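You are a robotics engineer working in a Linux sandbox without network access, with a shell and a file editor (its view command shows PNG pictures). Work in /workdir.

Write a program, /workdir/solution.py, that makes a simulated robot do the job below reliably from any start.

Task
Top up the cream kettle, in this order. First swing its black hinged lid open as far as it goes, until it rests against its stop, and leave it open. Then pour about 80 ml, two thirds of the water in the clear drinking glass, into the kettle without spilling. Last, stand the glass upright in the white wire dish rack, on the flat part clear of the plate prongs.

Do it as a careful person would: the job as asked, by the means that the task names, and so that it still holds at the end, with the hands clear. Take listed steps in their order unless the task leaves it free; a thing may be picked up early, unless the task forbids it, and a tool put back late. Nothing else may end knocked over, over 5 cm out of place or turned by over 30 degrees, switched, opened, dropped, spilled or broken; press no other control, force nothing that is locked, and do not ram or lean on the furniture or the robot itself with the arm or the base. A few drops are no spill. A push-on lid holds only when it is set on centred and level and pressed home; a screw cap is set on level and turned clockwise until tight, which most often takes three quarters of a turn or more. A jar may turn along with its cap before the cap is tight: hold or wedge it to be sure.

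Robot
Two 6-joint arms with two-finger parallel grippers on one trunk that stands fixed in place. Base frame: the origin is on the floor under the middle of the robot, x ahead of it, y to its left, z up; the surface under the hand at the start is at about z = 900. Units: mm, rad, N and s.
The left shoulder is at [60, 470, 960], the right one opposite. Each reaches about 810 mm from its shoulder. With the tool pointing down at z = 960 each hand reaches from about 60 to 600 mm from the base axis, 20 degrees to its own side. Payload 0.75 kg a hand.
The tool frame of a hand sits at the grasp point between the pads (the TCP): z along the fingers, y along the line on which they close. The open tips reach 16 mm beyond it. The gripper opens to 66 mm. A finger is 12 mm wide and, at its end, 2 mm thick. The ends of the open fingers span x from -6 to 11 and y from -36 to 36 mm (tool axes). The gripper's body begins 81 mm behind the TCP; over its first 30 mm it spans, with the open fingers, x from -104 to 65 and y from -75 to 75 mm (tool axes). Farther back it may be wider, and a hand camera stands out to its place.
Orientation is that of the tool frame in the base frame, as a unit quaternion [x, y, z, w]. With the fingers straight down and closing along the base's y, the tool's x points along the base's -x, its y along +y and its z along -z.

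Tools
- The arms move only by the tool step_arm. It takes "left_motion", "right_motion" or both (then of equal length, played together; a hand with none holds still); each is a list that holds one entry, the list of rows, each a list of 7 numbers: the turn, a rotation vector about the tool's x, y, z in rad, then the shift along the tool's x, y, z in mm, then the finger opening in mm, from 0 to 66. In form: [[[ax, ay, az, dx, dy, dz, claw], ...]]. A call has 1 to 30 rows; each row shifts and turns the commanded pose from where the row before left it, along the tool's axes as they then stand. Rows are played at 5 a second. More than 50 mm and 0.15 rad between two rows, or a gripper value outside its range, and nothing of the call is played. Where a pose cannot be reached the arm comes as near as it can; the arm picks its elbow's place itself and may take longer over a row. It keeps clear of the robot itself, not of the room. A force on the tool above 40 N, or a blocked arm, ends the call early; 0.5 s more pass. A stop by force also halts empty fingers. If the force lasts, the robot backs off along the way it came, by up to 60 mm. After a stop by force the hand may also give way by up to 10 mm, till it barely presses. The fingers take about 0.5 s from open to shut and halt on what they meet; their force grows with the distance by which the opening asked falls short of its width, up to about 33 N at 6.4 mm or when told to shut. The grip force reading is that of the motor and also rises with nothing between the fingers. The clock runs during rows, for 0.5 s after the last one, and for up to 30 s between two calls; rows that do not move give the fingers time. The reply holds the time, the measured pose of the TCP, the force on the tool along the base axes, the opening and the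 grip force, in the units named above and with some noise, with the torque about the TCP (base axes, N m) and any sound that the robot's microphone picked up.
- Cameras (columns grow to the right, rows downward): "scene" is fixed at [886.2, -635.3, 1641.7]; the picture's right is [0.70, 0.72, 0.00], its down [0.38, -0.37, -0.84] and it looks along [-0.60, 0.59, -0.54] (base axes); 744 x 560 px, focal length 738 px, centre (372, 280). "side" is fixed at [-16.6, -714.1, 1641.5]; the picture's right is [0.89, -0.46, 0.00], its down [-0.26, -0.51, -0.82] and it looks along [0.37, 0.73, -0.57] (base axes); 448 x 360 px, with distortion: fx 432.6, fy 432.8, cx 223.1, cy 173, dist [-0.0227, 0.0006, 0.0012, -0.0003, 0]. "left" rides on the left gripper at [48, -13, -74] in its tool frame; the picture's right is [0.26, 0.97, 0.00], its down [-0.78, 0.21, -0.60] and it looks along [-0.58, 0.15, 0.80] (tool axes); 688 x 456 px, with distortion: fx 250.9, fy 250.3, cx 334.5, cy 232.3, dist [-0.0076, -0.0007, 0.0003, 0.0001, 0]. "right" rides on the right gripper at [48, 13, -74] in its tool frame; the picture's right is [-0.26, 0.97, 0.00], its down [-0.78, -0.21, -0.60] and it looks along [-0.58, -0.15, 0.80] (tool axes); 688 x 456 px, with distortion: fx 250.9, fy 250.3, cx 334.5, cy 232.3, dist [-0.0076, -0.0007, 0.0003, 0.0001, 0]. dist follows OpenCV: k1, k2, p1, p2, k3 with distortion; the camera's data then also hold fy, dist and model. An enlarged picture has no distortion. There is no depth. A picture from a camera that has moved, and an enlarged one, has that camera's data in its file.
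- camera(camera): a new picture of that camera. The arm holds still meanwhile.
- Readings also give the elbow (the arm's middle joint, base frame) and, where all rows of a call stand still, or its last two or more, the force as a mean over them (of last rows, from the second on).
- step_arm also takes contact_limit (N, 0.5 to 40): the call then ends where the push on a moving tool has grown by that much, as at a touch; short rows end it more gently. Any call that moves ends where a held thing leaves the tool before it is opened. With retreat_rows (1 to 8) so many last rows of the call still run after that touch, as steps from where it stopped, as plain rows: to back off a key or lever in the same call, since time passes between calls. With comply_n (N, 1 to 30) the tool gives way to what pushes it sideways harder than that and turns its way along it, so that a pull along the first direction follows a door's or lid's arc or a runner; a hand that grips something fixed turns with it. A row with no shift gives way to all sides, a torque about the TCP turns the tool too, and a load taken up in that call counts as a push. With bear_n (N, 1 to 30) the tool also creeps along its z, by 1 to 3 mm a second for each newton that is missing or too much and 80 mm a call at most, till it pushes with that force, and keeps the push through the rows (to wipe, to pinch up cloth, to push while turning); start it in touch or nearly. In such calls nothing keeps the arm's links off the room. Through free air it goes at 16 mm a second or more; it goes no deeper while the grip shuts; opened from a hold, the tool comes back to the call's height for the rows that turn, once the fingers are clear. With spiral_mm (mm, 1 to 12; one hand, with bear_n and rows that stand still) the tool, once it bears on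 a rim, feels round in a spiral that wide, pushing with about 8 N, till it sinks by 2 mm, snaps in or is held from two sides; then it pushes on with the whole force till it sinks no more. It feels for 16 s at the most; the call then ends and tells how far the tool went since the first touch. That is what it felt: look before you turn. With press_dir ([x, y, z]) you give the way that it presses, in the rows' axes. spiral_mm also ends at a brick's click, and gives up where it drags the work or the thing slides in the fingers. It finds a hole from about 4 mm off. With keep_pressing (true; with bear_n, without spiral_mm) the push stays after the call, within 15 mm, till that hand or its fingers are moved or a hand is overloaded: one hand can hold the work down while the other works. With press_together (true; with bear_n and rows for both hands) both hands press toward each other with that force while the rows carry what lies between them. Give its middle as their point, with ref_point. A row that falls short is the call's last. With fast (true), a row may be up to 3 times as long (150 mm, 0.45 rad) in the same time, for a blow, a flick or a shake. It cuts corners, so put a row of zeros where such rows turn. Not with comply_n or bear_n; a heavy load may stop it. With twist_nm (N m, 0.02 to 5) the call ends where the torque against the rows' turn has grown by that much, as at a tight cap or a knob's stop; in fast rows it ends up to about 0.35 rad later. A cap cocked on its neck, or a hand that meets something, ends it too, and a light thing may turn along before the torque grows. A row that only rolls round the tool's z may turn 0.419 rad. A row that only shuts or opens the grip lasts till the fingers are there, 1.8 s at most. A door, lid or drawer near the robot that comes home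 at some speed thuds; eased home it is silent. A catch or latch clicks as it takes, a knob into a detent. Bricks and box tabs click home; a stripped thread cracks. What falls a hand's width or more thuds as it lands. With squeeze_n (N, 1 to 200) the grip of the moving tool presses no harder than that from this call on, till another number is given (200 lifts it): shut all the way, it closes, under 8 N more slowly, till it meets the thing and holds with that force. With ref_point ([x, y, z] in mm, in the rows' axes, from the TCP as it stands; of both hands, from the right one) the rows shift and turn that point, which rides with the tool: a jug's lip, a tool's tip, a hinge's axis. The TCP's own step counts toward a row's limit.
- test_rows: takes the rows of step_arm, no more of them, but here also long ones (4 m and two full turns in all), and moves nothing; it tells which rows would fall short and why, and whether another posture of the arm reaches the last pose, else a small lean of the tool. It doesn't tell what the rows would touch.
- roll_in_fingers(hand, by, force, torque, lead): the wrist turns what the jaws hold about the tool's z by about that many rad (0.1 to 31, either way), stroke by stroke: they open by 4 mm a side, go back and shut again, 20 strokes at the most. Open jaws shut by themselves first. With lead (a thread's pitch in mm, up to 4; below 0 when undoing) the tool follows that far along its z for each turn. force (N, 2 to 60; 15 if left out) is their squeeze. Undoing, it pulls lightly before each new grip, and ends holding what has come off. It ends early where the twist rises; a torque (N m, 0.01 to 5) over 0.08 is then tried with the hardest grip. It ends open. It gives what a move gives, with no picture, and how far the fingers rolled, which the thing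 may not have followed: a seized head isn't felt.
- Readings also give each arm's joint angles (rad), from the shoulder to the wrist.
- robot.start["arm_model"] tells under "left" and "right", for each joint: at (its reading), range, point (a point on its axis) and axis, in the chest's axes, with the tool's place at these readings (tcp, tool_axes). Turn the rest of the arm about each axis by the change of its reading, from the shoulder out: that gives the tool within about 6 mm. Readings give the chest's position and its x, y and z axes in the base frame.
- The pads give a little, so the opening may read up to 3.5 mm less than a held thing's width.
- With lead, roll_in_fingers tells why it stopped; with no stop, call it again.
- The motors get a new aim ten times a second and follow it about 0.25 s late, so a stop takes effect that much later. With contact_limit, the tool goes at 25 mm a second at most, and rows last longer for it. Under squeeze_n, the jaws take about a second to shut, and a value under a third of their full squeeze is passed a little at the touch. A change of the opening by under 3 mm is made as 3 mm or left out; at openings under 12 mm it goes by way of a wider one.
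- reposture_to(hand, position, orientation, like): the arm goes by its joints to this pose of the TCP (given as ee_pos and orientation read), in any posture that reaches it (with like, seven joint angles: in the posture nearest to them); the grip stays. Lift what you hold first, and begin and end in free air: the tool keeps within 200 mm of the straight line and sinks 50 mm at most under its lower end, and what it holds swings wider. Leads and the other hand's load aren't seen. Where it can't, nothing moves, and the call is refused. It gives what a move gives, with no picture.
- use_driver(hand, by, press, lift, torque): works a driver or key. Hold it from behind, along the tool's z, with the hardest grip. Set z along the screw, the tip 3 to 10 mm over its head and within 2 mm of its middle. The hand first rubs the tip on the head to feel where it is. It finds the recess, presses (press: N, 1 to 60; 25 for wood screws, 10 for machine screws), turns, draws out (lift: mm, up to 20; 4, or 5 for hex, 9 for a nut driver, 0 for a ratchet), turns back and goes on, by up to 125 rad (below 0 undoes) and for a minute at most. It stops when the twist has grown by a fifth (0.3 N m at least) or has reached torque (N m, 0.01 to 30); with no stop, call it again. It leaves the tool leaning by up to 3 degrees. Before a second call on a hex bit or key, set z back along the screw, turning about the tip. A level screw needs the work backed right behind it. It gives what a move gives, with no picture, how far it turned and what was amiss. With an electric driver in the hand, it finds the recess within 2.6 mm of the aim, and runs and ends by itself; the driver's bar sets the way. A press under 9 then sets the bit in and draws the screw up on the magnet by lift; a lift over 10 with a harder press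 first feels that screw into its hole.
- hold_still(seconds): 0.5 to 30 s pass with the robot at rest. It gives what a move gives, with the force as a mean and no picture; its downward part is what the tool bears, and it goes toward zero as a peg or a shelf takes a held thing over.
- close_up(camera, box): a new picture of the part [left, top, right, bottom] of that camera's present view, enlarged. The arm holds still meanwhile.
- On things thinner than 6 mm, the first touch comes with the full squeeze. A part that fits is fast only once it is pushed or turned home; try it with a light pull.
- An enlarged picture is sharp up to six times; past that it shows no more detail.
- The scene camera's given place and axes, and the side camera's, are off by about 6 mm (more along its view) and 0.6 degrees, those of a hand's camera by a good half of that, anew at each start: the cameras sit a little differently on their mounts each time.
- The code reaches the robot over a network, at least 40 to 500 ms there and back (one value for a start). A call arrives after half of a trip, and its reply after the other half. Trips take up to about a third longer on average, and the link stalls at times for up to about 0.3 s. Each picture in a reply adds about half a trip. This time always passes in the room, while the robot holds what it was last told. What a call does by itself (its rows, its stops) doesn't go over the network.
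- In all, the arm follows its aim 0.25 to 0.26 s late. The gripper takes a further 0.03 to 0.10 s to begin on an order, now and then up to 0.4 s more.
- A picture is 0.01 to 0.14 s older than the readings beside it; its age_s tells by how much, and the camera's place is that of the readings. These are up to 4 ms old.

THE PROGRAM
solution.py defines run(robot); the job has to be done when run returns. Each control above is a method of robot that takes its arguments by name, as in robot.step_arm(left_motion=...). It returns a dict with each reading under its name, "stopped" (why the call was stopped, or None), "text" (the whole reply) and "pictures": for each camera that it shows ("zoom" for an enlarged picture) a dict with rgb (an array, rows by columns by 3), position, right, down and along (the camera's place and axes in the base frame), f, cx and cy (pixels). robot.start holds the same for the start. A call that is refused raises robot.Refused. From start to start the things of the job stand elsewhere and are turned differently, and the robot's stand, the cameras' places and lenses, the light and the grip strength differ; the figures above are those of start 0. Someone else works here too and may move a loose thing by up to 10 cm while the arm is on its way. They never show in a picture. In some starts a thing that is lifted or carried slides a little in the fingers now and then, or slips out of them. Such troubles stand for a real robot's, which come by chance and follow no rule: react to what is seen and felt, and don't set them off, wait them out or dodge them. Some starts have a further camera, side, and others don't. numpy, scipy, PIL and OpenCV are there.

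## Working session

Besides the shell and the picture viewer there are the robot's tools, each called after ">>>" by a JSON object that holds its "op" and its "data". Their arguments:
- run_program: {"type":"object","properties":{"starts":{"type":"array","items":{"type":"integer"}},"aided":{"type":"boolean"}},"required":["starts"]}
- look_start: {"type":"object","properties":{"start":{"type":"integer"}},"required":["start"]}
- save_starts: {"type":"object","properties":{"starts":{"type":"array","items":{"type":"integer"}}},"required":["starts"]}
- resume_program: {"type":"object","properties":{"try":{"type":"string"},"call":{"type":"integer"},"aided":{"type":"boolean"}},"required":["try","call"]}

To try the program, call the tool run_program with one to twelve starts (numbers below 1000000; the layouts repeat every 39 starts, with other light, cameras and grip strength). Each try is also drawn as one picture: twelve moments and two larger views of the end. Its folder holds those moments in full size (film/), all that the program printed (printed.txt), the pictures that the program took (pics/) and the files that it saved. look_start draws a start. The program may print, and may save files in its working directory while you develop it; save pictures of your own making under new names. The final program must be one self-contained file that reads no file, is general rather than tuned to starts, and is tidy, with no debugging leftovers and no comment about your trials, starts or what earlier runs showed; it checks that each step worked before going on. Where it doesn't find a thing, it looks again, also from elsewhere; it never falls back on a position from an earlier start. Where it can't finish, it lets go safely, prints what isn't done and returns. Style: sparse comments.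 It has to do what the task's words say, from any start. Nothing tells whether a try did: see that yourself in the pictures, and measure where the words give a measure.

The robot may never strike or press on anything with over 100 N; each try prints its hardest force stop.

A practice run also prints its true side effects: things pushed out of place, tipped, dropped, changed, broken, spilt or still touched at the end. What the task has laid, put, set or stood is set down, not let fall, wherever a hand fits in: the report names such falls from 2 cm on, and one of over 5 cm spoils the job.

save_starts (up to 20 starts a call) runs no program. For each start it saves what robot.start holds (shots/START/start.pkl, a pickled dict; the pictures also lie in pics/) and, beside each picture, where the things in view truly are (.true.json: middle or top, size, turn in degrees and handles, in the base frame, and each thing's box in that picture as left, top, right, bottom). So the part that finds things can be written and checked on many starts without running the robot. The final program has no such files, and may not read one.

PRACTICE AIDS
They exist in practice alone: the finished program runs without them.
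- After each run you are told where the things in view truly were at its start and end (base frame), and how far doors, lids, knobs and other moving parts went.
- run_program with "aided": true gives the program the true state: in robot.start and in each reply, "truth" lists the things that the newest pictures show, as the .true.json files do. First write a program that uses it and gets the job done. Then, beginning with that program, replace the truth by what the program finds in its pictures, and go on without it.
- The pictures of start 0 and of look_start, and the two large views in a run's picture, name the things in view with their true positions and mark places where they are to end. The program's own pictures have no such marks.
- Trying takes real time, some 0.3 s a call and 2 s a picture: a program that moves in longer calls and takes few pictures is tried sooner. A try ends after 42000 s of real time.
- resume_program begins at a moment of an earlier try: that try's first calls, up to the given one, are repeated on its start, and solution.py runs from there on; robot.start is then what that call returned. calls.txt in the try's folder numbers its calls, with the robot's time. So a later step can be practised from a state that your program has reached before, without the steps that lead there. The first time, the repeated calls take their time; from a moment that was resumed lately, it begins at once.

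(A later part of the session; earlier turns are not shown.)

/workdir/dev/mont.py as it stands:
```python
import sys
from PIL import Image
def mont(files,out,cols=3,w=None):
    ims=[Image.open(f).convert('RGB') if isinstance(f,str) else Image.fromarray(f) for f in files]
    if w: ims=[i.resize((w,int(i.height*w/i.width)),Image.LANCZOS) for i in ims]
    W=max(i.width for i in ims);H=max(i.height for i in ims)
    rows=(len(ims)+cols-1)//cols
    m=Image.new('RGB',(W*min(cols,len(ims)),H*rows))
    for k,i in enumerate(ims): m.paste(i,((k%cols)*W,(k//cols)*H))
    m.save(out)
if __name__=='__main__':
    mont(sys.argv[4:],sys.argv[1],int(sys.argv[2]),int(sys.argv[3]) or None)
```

```bash
cd /workdir; cat src/5_plan.py src/6_rig.py
```

```text
# ---------------------------------------------------------------- planning

OPEN, KNOB_GAP = 66.0, 50.0
STRETCHED = rad(66)
LEAST_STAND_COST = 5.0
CUPBOARD = 450.0, 1500.0  # wall cupboards may hang beyond this x and z
EVERYTHING = ("counter", "kettle", "lid", "glass", "rack")


def all_but(*names):
    return [name for name in EVERYTHING if name not in names]


def clearance(world, side, q, opening, things=EVERYTHING, load=None, swing=None, first=0):
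    """Least distance between the arm and the things; with `swing`, the fingertips hold the lid at those angles."""
    centres, radii = world.balls(side, q, opening, load)
    first = first if swing is None else 6
    centres, radii = centres[..., first:, :], radii[first:]
    gap = outside(CUPBOARD[0] - centres[..., 0], CUPBOARD[1] - centres[..., 2])
    if "counter" in things:
        gap = np.minimum(gap, centres[..., 2] - COUNTER)
    for name, distance in (("kettle", kettle_distance), ("glass", glass_distance), ("rack", rack_distance)):
        if name in things and name in world.known:
            gap = np.minimum(gap, distance(place(inv(world.pose(name)), centres)))
    if "lid" in things and "kettle" in world.known:
        p = place(inv(world.pose("kettle")), centres)
        gap = np.minimum(gap, lid_distance(p, world["lid"][0]) if swing is None else lid_distance(p, swing[:, None], False) + 12)
    return (gap - radii).min(-1)


def ease(q):
    """How far paths of joint angles stay from the joints' ends and from sudden wrist turns, in rad."""
    return np.minimum(joint_room(q).min(-1), 1.2 - abs(np.diff(q, axis=-2)).max((-1, -2), initial=0))


def strain(q):
    """Cost of a nearly straight elbow, at which the joints' friction reads as a force that stops the arm."""
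    return 3 * (np.clip(STRETCHED - q[..., 2], 0, None) / rad(10)) ** 2


def ranked(q, cost, room, wanted, count=6):
    """Costs and indices of the paths that the arm can follow without touching anything, best first."""
    cost = np.where(ease(q) > 0, cost + 40 * np.clip(0.25 - ease(q), 0, None) + strain(q).max(-1), np.inf)
    order, found = np.argsort(cost)[:np.isfinite(cost).sum()], []
    for k in range(0, len(order), 50):
        batch = order[k:k + 50]
        if len(found) >= count and cost[batch[0]] > found[count - 1][0]:
            break
        gap = room(batch)
        total = cost[batch] + 40 * np.clip(1 - gap / wanted, 0, None) ** 2
        found = sorted(found + list(zip(total[gap > 0], batch[gap > 0])))
    return found[:count]


def between(a, b, n):
    """Poses on the straight way from a to b."""
    t = np.linspace(0, 1, n)[:, None]
    T = a @ twist(t * untwist(inv(a) @ b) * [1, 1, 1, 0, 0, 0])
    T[:, :3, 3] = a[:3, 3] + t * (b[:3, 3] - a[:3, 3])
    return T


def chain(corners, n, join=np.linspace):
    return np.concatenate([join(a, b, n) for a, b in zip(corners, corners[1:])])


def arms_apart(world, side, q, opening, other_q, other_opening):
    a, a_radii = world.balls(side, q, opening)
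    b, b_radii = world.balls(OTHER[side], other_q, other_opening)
    squares = (a * a).sum(-1)[..., None] + (b * b).sum(-1)[..., None, :] - 2 * a @ np.swapaxes(b, -1, -2)
    return (np.sqrt(abs(squares)) - a_radii[:, None] - b_radii).min((-1, -2))


def polar(side, T):
    """A pose as seen from the shoulder: its turn, then its distance, bearing and height."""
    yaw = bearing(T[:3, 3] - SHOULDER[side])
    return untwist(spin(2, -yaw) @ shift(-SHOULDER[side]) @ T) + yaw * np.eye(6)[4]


def from_polar(side, s):
    return shift(SHOULDER[side]) @ spin(2, s[..., 4]) @ twist(s * [1, 1, 1, 1, 0, 1])


def plan_route(world, side, start, goal, opening, load, other):
    """Joint path between two postures: by the joints with an empty hand, round the shoulder with the glass upright."""
    if load is None:
        a, b, jolt = start, goal, np.array([0.1, 0.12, 0.15, 0.1, 0.1, 0.1])
        leans = grid([0, 0.15, 0.3, 0.5, 0.8], [0, 0.15, 0.3, 0.5, 0.8])
        c, d = (end - lean[:, None] * np.eye(6)[1] for end, lean in zip((a, b), leans.T))
    else:
        a, b = (polar(side, world.tool(side, q) @ load) for q in (start, goal))
        jolt = np.array([0, 0, 0.15, 30, 0.06, 25])
        rise, *pulls = grid([0, 40, 90, 150, 210], [-60, 0, 70, 140], [-60, 0, 70, 140]).T
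        c, d = (vec(*end[:3], end[3] - pull, end[4], max(a[5], b[5]) + rise) for end, pull in zip((a, b), pulls))
    corners = np.array(np.broadcast_arrays(a, c, (c + d) / 2, d, b))

    def free(q):
        return np.minimum(clearance(world, side, q, opening, load=load), arms_apart(world, side, q, opening, other.q, other.opening))

    def room(q):
        """The ends may lie close to something; in between the path has to keep its distance."""
        tips = forward(side, q)[..., :3, 3]
        allowed = np.minimum(*[free(end) - 3 + 0.2 * norm(tips - tips[:, [k]]) for end, k in ((start, 0), (goal, -1))])
        return (free(q) + np.clip(30 - allowed, 0, None)).min(-1) - 15

    random = np.random.default_rng(0)
    for _ in range(12):
        q = chain(corners, 10).swapaxes(0, 1)
        if load is not None:
            q = world.joints(side, from_polar(side, q) @ inv(load))
        easy = ease(q) - min(joint_room(start) - 0.05, 0)
        gap = 100 * easy - 100
        gap[easy > 0] = room(q[easy > 0])
        order = np.argsort(abs(np.diff(q, axis=1)).sum(1) @ [2, 2, 2, 0.5, 0.5, 0.5] + strain(q).max(-1)
                           + 40 * np.clip(0.25 - easy, 0, None) + 60 * np.clip(1 - gap / 20, 0, None) ** 2)
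        if gap[order[0]] > 8 and strain(q[order[0]]).max() < strain(np.array([start, goal])).max() + 3:
            break
        corners = np.tile(corners[:, order[:4]], (1, 15, 1))
        corners[1:-1, 4:] += jolt * random.normal(size=(3, 56, 6))
    return q[order[0]] if gap[order[0]] > 0 else None


def plan_lookout(world, side, start, point, distance, pitch, roll):
    """A posture near `start` from which the hand's camera sees a point, past the kettle."""
    options = grid(rad(np.arange(-90, 91, 15)), rad([-12, 0, 12, 24]), rad([-20, 0, 20]), [0.8, 1, 1.25, 1.5])
    tools = aim(point, bearing(point - SHOULDER[side]) + options[:, 0], pitch + options[:, 1], roll + options[:, 2])
    tools = tools @ shift(-distance * options[:, 3:] * EZ)
    q = world.joints(side, tools)[:, None]
    cost = abs(options[:, :3]) @ [1, 6, 3] + 8 * abs(options[:, 3] - 1) + 0.3 * abs(q[:, 0] - start).sum(1)
    if "kettle" in world.known and norm((point - world.pose("kettle")[:3, 3])[:2]) > 60:
        p = place(inv(world.pose("kettle")), np.linspace(point, place(tools, np.array([[48, 0, -74.0]]))[:, 0], 20))
        cost += np.clip(45 - np.minimum(kettle_distance(p), lid_distance(p, world["lid"][0])).min(0), 0, None)
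    best = ranked(q, cost, lambda i: np.minimum(clearance(world, side, q[i, 0], OPEN) - 25, tools[i, 2, 3] - COUNTER - 170), 30)
    return q[best[0][1], 0] if best else None


def knob_path(world, grip, share, angles):
    """Tool poses on the knob; the tool turns by a `share` of the lid's angle and the knob pivots by the rest."""
    knob = place(lid_pose(angles), KNOB[None])[..., 0, :]
    return world.pose("kettle") @ shift(knob) @ spin(1, share * np.asarray(angles)) @ grip


def plan_lid(world, side):
    """Costs, grips on the knob and shares of the turn with which this arm can swing the lid open."""
    options = grid(rad(np.arange(0, 360, 10)), rad(np.arange(15, 76, 10)), [0.3, 0.65, 1])
    grips = aim([0, 0, 0], options[:, 0], options[:, 1]) @ shift(-6 * EZ)
    angles = np.linspace(world["lid"][0], LID_OPEN + rad(4), 8)
    swing = knob_path(world, grips[:, None], options[:, 2:], angles)
    q = world.joints(side, np.concatenate([swing[:, :1] @ shift(-90 * EZ), swing, swing[:, -1:] @ shift(-50 * EZ)], 1))
    cost = 4 * (1 - options[:, 2]) + 3 * abs(options[:, 1] - rad(40)) + 0.5 * abs(np.diff(q, axis=1)).sum((1, 2))
    angles = np.r_[angles[0], angles, angles[-1]]
    best = ranked(q, cost, lambda i: clearance(world, side, q[i], KNOB_GAP, swing=angles).min(-1), 22, 60)
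    return [(cost, grips[i], options[i, 2]) for cost, i in best]


def plan_press(world, side):
    """Costs and tool poses, in the kettle's frame, that lay the shut fingers on the rim beside the spout."""
    options = grid([1, -1], rad(np.arange(-120, 11, 10)), rad(np.arange(15, 46, 7.5)))
    rests = aim(SPOUT_RIM * vec(1, options[:, 0], 1), options[:, 0] * options[:, 1], options[:, 2]) @ shift([-11, 0, -3])
    q = world.joints(side, shift(np.array([[70], [35], [0]]) * EZ) @ (world.pose("kettle") @ rests)[:, None])
    tips = place(rests, np.array([[0, 0, 16.0], [8, 0, 16]]))
    cost = (8 * abs(options[:, 2] - rad(22)) + 3 * abs(options[:, 1] + rad(70)) + abs(q[:, 0, 3])
            + np.clip(tips[..., 0].max(1) + 8 - LID_CUT, 0, None))
    best = ranked(q, cost, lambda i: clearance(world, side, q[i], 0, first=12).min(-1), 10, 30)
    return [(cost, rests[i]) for cost, i in best]


def plan_opening(world):
    """The arm for the knob, its grip and share of the turn, and the other hand's rest on the rim."""
    best = np.inf, None
    for side in SHOULDER:
        swings, rests = plan_lid(world, side), plan_press(world, OTHER[side])
        for (cost, grip, share), (extra, rest) in sorted(itertools.product(swings, rests), key=lambda p: p[0][0] + p[1][0])[:400]:
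            if cost + extra > best[0]:
                break
            path = knob_path(world, grip, share, np.linspace(0, LID_OPEN, 4))
            q = world.joints(side, np.concatenate([path[:1] @ shift(-60 * EZ), path]))
            pressing = world.joints(OTHER[side], shift(np.array([[[0]], [[40]]]) * EZ) @ world.pose("kettle") @ rest)
            gap = arms_apart(world, side, q, KNOB_GAP, pressing, 0).min()
            cost += extra + 40 * np.clip(1 - gap / 12, 0, None) ** 2
            if gap > 0 and cost < best[0]:
                best = cost, (side, grip, share, rest)
    return best


def glass_grips(shapes, weight):
    """Costs and tool poses, in the frame of the glass, for pitches and heights; a deep grip is safer."""
    return [(weight * (height - 42), aim(height * EZ, 0, rad(pitch)) @ shift(3 * EZ)) for pitch, height in shapes]


CARRY_GRIPS = glass_grips([(25, 58), (30, 42), (38, 44), (52, 52), (65, 55)], 0.6)
POUR_GRIPS = glass_grips([(15, 63), (20, 59), (21, 50), (26, 44), (30, 42), (35, 41)], 0.6)
RACK_GRIPS = glass_grips([(70, 55), (65, 55), (60, 56), (60, 63), (55, 63), (68, 70), (50, 70), (65, 78), (58, 80),
                          (55, 86), (48, 90)], 1.3)


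def plan_stand(world, side, spot, grip):
    """Costs and poses of the upright glass at a spot, turned so that this hand can take it there or leave it."""
    stands = shift(spot) @ spin(2, bearing(spot - SHOULDER[side]) + rad(np.arange(-75, 76, 5)))
    tools = (stands @ grip)[:, None]
    lift = shift(np.linspace(0, 120, 7)[:, None] * EZ) @ tools
    q = world.joints(side, np.concatenate([tools @ shift(np.linspace(-100, -20, 5)[:, None] * EZ), lift], 1))

    def room(i):
        return np.minimum(clearance(world, side, q[i, :6], OPEN, all_but("glass")).min(-1),
                          clearance(world, side, q[i, 5:], OPEN, all_but("glass", "counter"), inv(grip)).min(-1))

    cost = 2 * abs(np.diff(q, axis=1)).sum((1, 2)) + 2 * abs(q[:, 5, 3])
    return [(cost, stands[i]) for cost, i in ranked(q, cost, room, 25)]


def pour_path(world, pour, tilts, onset):
    """Poses of the glass as it tilts over the kettle's rim; water runs from the tilt `onset` on.

    `pour` holds the hand's heading, the direction of the pour and some extra height.
    """
    heading, direction, extra = (np.asarray(v)[..., None] for v in np.moveaxis(pour, -1, 0))
    running = np.clip(tilts, onset - rad(3), rad(72))
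    drop = (17 + 38 * np.cos(running)) / np.sin(running)
    back = np.maximum(22, 60 - (drop * np.sin(tilts) - 17) / np.maximum(np.cos(tilts), 0.1)) + 20 * np.clip(1 - tilts / running, 0, 1)
    lip = world.pose("kettle")[:3, 3] + (KETTLE_TOP + drop + extra)[..., None] * EZ - back[..., None] * compass(direction)
    return shift(lip) @ spin(2, direction) @ spin(1, tilts) @ shift([-RIM_R, 0, -GLASS_H]) @ spin(2, heading - direction)


def plan_pour(world, side, load, onset, tilts):
    """Costs and parameters of the pours that this arm can make."""
    options = grid(rad(np.arange(-70, 71, 10)), rad(np.r_[-135:-40:15, 45:140:15]), [0, 8, 18, 30, 45])
    heading = bearing(world.pose("kettle")[:3, 3] - SHOULDER[side]) + options[:, 0]
    pours = vec(heading, heading + options[:, 1], options[:, 2])
    q = world.joints(side, pour_path(world, pours, np.linspace(0, max(tilts), 9), onset) @ inv(load))
    cost = 0.3 * options[:, 2] + 4 * abs(np.cos(options[:, 1])) + 0.5 * abs(np.diff(q, axis=1)).sum((1, 2)) + abs(q[:, 0, 3])
    best = ranked(q, cost, lambda i: clearance(world, side, q[i], 58, all_but("glass"), load).min(-1) - 4, 14)
    return [(cost, pours[i]) for cost, i in best[:8]]


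def rack_path(world, berth, heights):
    """Poses of the glass above a place in the rack, leaning back while it is high.

    `berth` holds x and y in the rack's frame, the hand's heading and the lean.
    """
    x, y, heading, lean = (np.asarray(v)[..., None] for v in np.moveaxis(berth, -1, 0))
    foot = shift(vec(x, y, RACK_FLOOR + heights) - 0.3 * np.clip(heights - 70, 0, None)[..., None] * compass(heading))
    return world.pose("rack") @ foot @ spin(2, heading) @ spin(1, -lean * np.clip((heights - 40) / 90, 0, 1))


def plan_berth(world, load, margin):
    """Costs and places between two wires of the rack's flat part where the left hand can leave the glass."""
    bays = [(a + b) / 2 for a, b in zip(RACK_WIRES, RACK_WIRES[1:]) if b - a < 35]
    facing = bearing(world.pose("rack")[:3, 3] - SHOULDER["left"]) - world["rack"][2]
    berths = grid([-95, -80, -68, -57], bays, facing + rad(np.arange(-50, 61, 10)), rad([0, 14, 26]))
    tools = rack_path(world, berths, np.linspace(130, 0, 6)) @ inv(load)
    q = world.joints("left", np.concatenate([tools, tools[:, -1:] @ shift(np.array([[-25], [-50]]) * EZ)], 1))
    cost = (0.1 * abs(berths[:, 0] + 75) + 0.01 * abs(berths[:, 1]) + 8 * berths[:, 3]
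            + 0.5 * abs(np.diff(q, axis=1)).sum((1, 2)) + abs(q[:, 0, 3]))

    def room(i):
        return np.minimum(clearance(world, "left", q[i], OPEN, all_but("glass")).min(-1),
                          clearance(world, "left", q[i, :4], OPEN, all_but("glass"), load).min(-1) + 6) - margin

    return [(cost, berths[i]) for cost, i in ranked(q, cost, room, 21 - margin)[:8]]


def cheapest(options):
    return min(options, key=lambda option: option[0], default=(np.inf, None))


def grip_options(world, side, purpose):
    """Costs of the grips with which this arm can pour (`purpose` holds the tilts) or fill the rack."""
    if purpose == "rack":
        options = [(cost + cheapest(plan_berth(world, inv(grip), 3.5))[0], grip) for cost, grip in RACK_GRIPS]
    else:
        options = [(cost + cheapest(plan_pour(world, side, inv(grip), *purpose))[0], grip) for cost, grip in POUR_GRIPS]
    return [option for option in options if option[0] < np.inf]


def plan_take(world, side, spot, grips, limit=np.inf):
    """Cost, and the grip and the glass's pose, for the best way to take the glass at a spot, if it costs under `limit`."""
    best = np.inf, None
    for cost, grip in sorted(grips, key=lambda option: option[0]):
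        if cost + LEAST_STAND_COST < min(best[0], limit):
            best = cheapest([best] + [(cost + extra, (grip, stand)) for extra, stand in plan_stand(world, side, spot, grip)])
    return best


def plan_spot(world, spots, users):
    """Cost and place for the glass that suits all `users`, each an arm with its grips; the first spot is preferred."""
    best = np.inf, None
    least = [cheapest(grips)[0] + LEAST_STAND_COST for _, grips in users]
    for spot in sorted(spots, key=lambda spot: norm(spot - spots[0])):
        cost = 0.01 * norm(spot - spots[0]) + 4 * (spot is not spots[0])
        for k, (side, grips) in enumerate(users):
            cost += plan_take(world, side, spot, grips, best[0] - cost - sum(least[k + 1:]))[0] if cost < best[0] else 0
        best = cheapest([best, (cost, spot)])
    return best
# ---------------------------------------------------------------- driving the robot

FREE, CARRY, SLOW = 30.0, 20.0, 7.0  # paces in mm a row
GIVE = rad([0.4, 0.33, 0.23, 1.25, 0.75, 1.0])  # of the joints, per N m
SAG = 0.4  # the share of the arm's weight that its motors don't make up for
SLACK, SLACK_UNDER_LOAD = rad([0.13, 0.52, 0.35, 0.12, 0.13, 0.12]), rad([0, 0.06, 0, 0, 0, 0])


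class Arm:
    """Readings and command of one arm. Its joints sag and stick, so the command has to lead them."""

    def __init__(self, side, reply):
        self.side, self.claw = side, OPEN
        self.read(reply)
        self.command, self.in_step = self.pose, False
        self.mount = inv(self.pose) @ camera_pose(reply["pictures"][side])
        self.home = self.q
        self.trim, self.slack, self.payload = np.zeros(6), SLACK, 0.0

    def read(self, reply):
        self.angles, self.opening = reply[self.side + "_joint angles"], reply[self.side + "_gripper_width"]
        self.pose = shift(reply[self.side + "_ee_pos"])
        self.pose[:3, :3] = Rotation.from_quat(reply[self.side + "_orientation"]).as_matrix()
        self.q, self.force = inverse(self.side, self.pose), np.array(reply[self.side + "_wrist_force"])

    def lead(self, q, push=0.0, force=(0, 0, 0)):
        """The command that brings the joints to q when they move in the directions `push`, and bears with a force."""
        elbow, wrist, tool = links(self.side, q + np.vstack([np.zeros(6), 1e-3 * np.eye(6)]))
        hand, tip = place(tool, np.array([[-10, 0, -120.0]]))[:, 0], tool[:, :3, 3]
        energy = 9.8 * (elbow + 0.9 * wrist + 1.1 * hand + self.payload * tip)[:, 2]
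        weight, effort = energy[1:] - energy[0], (tip[1:] - tip[0]) @ force
        friction = push * (self.slack + SLACK_UNDER_LOAD * abs(weight))
        return forward(self.side, q + self.trim + GIVE * (effort + SAG * weight) + friction)

    def learn(self, error, push):
        self.trim = np.clip(self.trim + 0.5 * error, -0.03, 0.03)
        self.slack = np.clip(self.slack + 0.3 * error * push, 0.3 * SLACK, 2.5 * SLACK)


class Rig:
    """The robot together with what is known of its surroundings."""

    def __init__(self, robot):
        self.robot, self.world = robot, World()
        self.arms = {side: Arm(side, robot.start) for side in SHOULDER}

    def read(self, reply):
        for arm in self.arms.values():
            arm.read(reply)
        return reply

    def tool(self, side):
        return self.world.tool(side, self.arms[side].q)

    def load(self, side):
        return self.world.load() if self.world.hand == side else None

    def play(self, side, commands):
        arm, rows = self.arms[side], []
        if not arm.in_step:
            self.resync(side)
        for command in commands:
            step = untwist(inv(arm.command) @ command)
            way = between(arm.command, command, 2 + int(max(norm(step[:3]) / 0.14, norm(step[3:]) / 45)))
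            rows += [[*map(float, row), arm.claw] for row in untwist(inv(way[:-1]) @ way[1:])]
            arm.command = command
        for k in range(0, len(rows), 30):
            reply = self.read(self.robot.step_arm(**{side + "_motion": [rows[k:k + 30]]}))
            if reply["stopped"]:
                for each in self.arms.values():
                    each.command, each.in_step = each.pose, False
                raise Stopped(f"the {side} arm was stopped ({reply['stopped']})")

    def follow(self, side, path):
        """Play joint angles, one set a row; returns the directions in which the joints last moved."""
        arm, commands = self.arms[side], []
        last, push = arm.q, np.zeros(6)
        for q in path:
            last, push = q, np.clip(push + (q - last) / rad(0.15), -1, 1)
            commands.append(arm.lead(q, push))
        self.play(side, commands)
        if self.miss(side, last) > 35:
            arm.command, arm.in_step = arm.pose, False
            raise Trouble(f"the {side} arm did not get where it was sent")
        return push

    def go(self, side, path, pace, learn=True):
        """Follow joint angles; a stop with the elbow nearly straight may be mere friction, so the move is taken up again."""
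        arm, path = self.arms[side], np.atleast_2d(path)
        for tries_left in (3, 2, 1, 0):
            try:
                return self.sweep(side, np.vstack([arm.q, path]), pace, learn)
            except Stopped:
                if not tries_left or arm.q[2] > STRETCHED - rad(8):
                    raise
                path, pace = path[min(norm(path - arm.q).argmin() + 1, len(path) - 1):], min(pace / 2, SLOW)

    def sweep(self, side, path, pace, learn):
        """Play a joint path, starting and ending softly."""
        arm = self.arms[side]
        poses = forward(side, path)
        steps = untwist(inv(poses[:-1]) @ poses[1:])
        length = np.r_[0, np.cumsum(np.maximum(norm(steps[:, 3:]), 260 * norm(steps[:, :3])) + 1e-6)]
        parts = int(np.ceil(1.5 * length[-1] / pace / 26))
        t = np.linspace(0, 1, 2 + int(1.5 * length[-1] / pace / parts))[1:]
        for k in range(parts):
            along = (k + np.r_[t * t * (3 - 2 * t), 1, 1]) / parts * length[-1]
            push = self.follow(side, vec(*[np.interp(along, length, c) for c in path.T]))
        error = path[-1] - arm.q
        if abs(error).max() > rad(2):
            arm.in_step = arm.in_step and not learn
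        elif learn:
            arm.learn(error, push)

    def miss(self, side, q):
        error = untwist(inv(self.arms[side].pose) @ forward(side, q))
        return max(norm(error[3:]), 150 * norm(error[:3]))

    def glide(self, side, poses, pace, learn=True):
        """Move the tool straight from one true pose to the next."""
        self.go(side, self.world.joints(side, chain([self.tool(side), *poses], 5, between)[1:]), pace, learn)

    def settle(self, side, pose, within=1.2):
        q = self.world.joints(side, pose)
        for _ in range(5):
            if self.miss(side, q) > within:
                self.go(side, q, SLOW)

    def resync(self, side):
        """Rows build on the robot's own last command; this makes it known again."""
        arm = self.arms[side]
        arm.trim, arm.in_step = np.zeros(6), True
        command = arm.lead(arm.q)
        with suppress(self.robot.Refused):
            self.read(self.robot.reposture_to(hand=side, position=command[:3, 3].tolist(), like=arm.angles,
                                              orientation=Rotation.from_matrix(command[:3, :3]).as_quat().tolist()))
            arm.command = command

    def route(self, side, goal):
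        arm = self.arms[side]
        route = plan_route(self.world, side, arm.q, goal, arm.opening, self.load(side), self.arms[OTHER[side]])
        if route is None:
            raise Trouble(f"no free way for the {side} arm")
        return route

    def travel(self, side, goal):
        """Go to a posture through free air."""
        self.go(side, self.route(side, goal), FREE if self.world.hand != side else CARRY)
        if not self.arms[side].in_step:
            self.go(side, goal, SLOW)

    def bear(self, side, q, forces):
        """Push from the posture q, with one force a row."""
        self.play(side, [self.arms[side].lead(q, force=force) for force in forces])

    def relax(self, side):
        self.bear(side, self.arms[side].q, np.zeros((2, 3)))

    def grip(self, side, claw):
        arm = self.arms[side]
        arm.claw = claw
        self.play(side, [arm.command if arm.in_step else arm.lead(arm.q)] * 5)
        return arm.opening

    def view(self, camera, picture):
        joints = {side: arm.q for side, arm in self.arms.items()}
        if camera in self.arms:
            joints[camera] = inverse(camera, camera_pose(picture) @ inv(self.arms[camera].mount))
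        return View(camera, picture, joints, {side: arm.opening for side, arm in self.arms.items()})

    def shoot(self, camera, point=None, radius=None):
        """A new view, enlarged round a point if one is given."""
        if point is None:
            return self.view(camera, self.robot.camera(camera=camera)["pictures"][camera])
        whole = dict(self.robot.start["pictures"][camera])
        size = np.array(whole["rgb"].shape[1::-1])
        if camera in self.arms:
            eye = self.tool(camera) @ self.arms[camera].mount @ twist(self.world[camera + " lens"])
        else:
            eye = camera_pose(whole) @ twist(self.world[camera])
        p = place(inv(eye), np.array([point]))[0]
        half = size * np.clip(whole["f"] * radius / max(p[2], 1) / size[1], 1 / 12, 1 / 2)
        middle = np.clip([whole["cx"], whole["cy"]] + whole["f"] * p[:2] / max(p[2], 1), half, size - half)
        box = [int(round(v)) for v in (*(middle - half), *(middle + half))]
        return self.view(camera, self.robot.close_up(camera=camera, box=box)["pictures"]["zoom"])
```

```bash
cd /workdir/dev; python - <<'E'
from mont import mont
R='/workdir/runs/029_start1033/pics/'
mont([R+f for f in ['085_scene.png','095_scene.png','100_scene.png','092_right.png','097_right.png','135_scene.png']],'/workdir/dev/v.png',3,620)
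E
grep -n "" ../runs/029_start1033/log.txt | sed -n 1,400p | cut -c1-230 | awk -F: '$1>75 && $1<135'
```

```text
76:[ 85  171] located body 0 -> False cpu 0
77:[ 88  179]   see 29 right search_views rack 0.60 glass 0.17! fingers 0.84
78:[ 88  179] located body 0 -> False cpu 1
79:[ 91  188]   see 30 left search_views rack 0.76 glass 0.57 fingers 0.91
80:[ 91  188] located body 0 -> False cpu 1
81:[ 93  193]   see 31 left search_views rack 0.75 fingers 0.93
82:[ 93  193] located body 0 -> True cpu 1
83:[ 95  200]   see 32 left study_kettle body 0.27! fingers 0.97
84:[ 97  204]   see 33 left study_kettle rack 0.76 body 0.10! fingers 0.83
85:[101  216]   see 34 right study_kettle rack 0.47 body 0.09! glass 0.54 fingers 0.78
86:[103  220]   see 35 right study_kettle rack 0.39 body 0.14! glass 0.74 fingers 0.95
87:[104  220]   see 36 scene* study_kettle kettle 0.19!
88:[104  220]   see 35 right study_kettle kettle 0.18!
89:[104  220]   see 34 right study_kettle kettle 0.13!
90:[104  220]   see 33 left study_kettle kettle 0.11!
91:[104  220]   see 32 left study_kettle kettle 0.31!
92:[104  220]   see 31 left study_kettle
93:[104  220]   see 31 left read_lid
94:[104  220]   see 32 left read_lid lid 0.44!
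95:[104  220]   see 33 left read_lid lid 0.46
96:[104  220]   see 34 right read_lid lid 0.41!
97:[104  220]   see 35 right read_lid lid 0.33!
98:[104  220]   see 36 scene* read_lid lid 0.14!
99:[104  220] read_lid -> None cpu 1 K [-14. 121.] 169 lid 2.90 15 G [ 4.1 -1.7] [329.0, 87.0, 956.0] 0
100:[104  220] bare_spots -> 171 cpu 0
101:[104  220] study_kettle -> None cpu 5 K [-14. 121.] 169 lid 2.90 15 G [ 4.1 -1.7] [329.0, 87.0, 956.0] 0
102:[104  220] find kettle -> None cpu 9 K [-14. 121.] 169 lid 2.90 15 G [ 4.1 -1.7] [329.0, 87.0, 956.0] 0
103:[105  229] regroup -> None cpu 9 K [-14. 121.] 169 lid 2.90 15 G [ 4.1 -1.7] [329.0, 87.0, 956.0] 0
104:[105  229] plan_opening -> (28, 'right', np.float64(0.65)) cpu 0
105:[108  240]   see 37 left still_there lid 0.29! fingers 0.28!
106:[109  240]   see 38 scene* <genexpr> kettle 0.17! lid 0.14!
107:[110  240]   see 39 side* <genexpr> rack 0.93 kettle 0.08! lid 0.04! glass 0.51
108:[110  240] swing_lid TROUBLE the kettle is not where it was
109:[111  240]   see 40 scene search_views rack 0.78 glass 0.54
110:[114  249]   see 41 left search_views rack 0.80 glass 0.58 fingers 0.31!
111:[114  249] located body 0 -> True cpu 0
112:[116  256]   see 42 left study_kettle body 0.69 fingers 0.26!
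113:[118  260]   see 43 left study_kettle rack 0.85 body 0.76 fingers 0.32!
114:[122  275]   see 44 right study_kettle rack 0.54 body 0.67 fingers 0.87
115:[124  280]   see 45 right study_kettle rack 0.58 body 0.59 glass 0.85 fingers 0.90
116:[125  280]   see 46 scene* study_kettle kettle 0.81
117:[125  280]   see 45 right study_kettle kettle 0.69
118:[125  280]   see 44 right study_kettle kettle 0.76
119:[125  280]   see 43 left study_kettle kettle 0.73
120:[125  280]   see 42 left study_kettle kettle 0.74
121:[125  280]   see 41 left study_kettle kettle 0.78
122:[125  280]   see 41 left read_lid
123:[125  280]   see 42 left read_lid lid 0.67
124:[125  280]   see 43 left read_lid lid 0.64
125:[125  280]   see 44 right read_lid lid 0.77
126:[125  280]   see 45 right read_lid lid 0.68
127:[125  280]   see 46 scene* read_lid lid 0.98
128:[125  280] read_lid -> None cpu 0 F 21.90 0.00 K [ 5. -2.] 1 lid 2.90 1 G [ 4.6 -1.6] [329.0, 87.0, 956.0] 0
129:[125  280] bare_spots -> 217 cpu 0
130:[125  280] study_kettle -> None cpu 4 F 21.90 0.00 K [ 5. -2.] 1 lid 2.90 1 G [ 4.6 -1.6] [329.0, 87.0, 956.0] 0
131:[125  280] find kettle -> None cpu 5 F 21.90 0.00 K [ 5. -2.] 1 lid 2.90 1 G [ 4.6 -1.6] [329.0, 87.0, 956.0] 0
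132:[127  289] grip right -> 65.80 cpu 0 K [ 5. -2.] 1 lid 2.90 1 G [ 4.6 -1.6] [329.0, 87.0, 956.0] 0
133:[128  292] grip left -> 65.50 cpu 0 K [ 5. -2.] 1 lid 2.90 1 G [ 4.6 -1.6] [329.0, 87.0, 956.0] 0
134:[132  302]   see 47 scene* <genexpr> kettle 0.82
```

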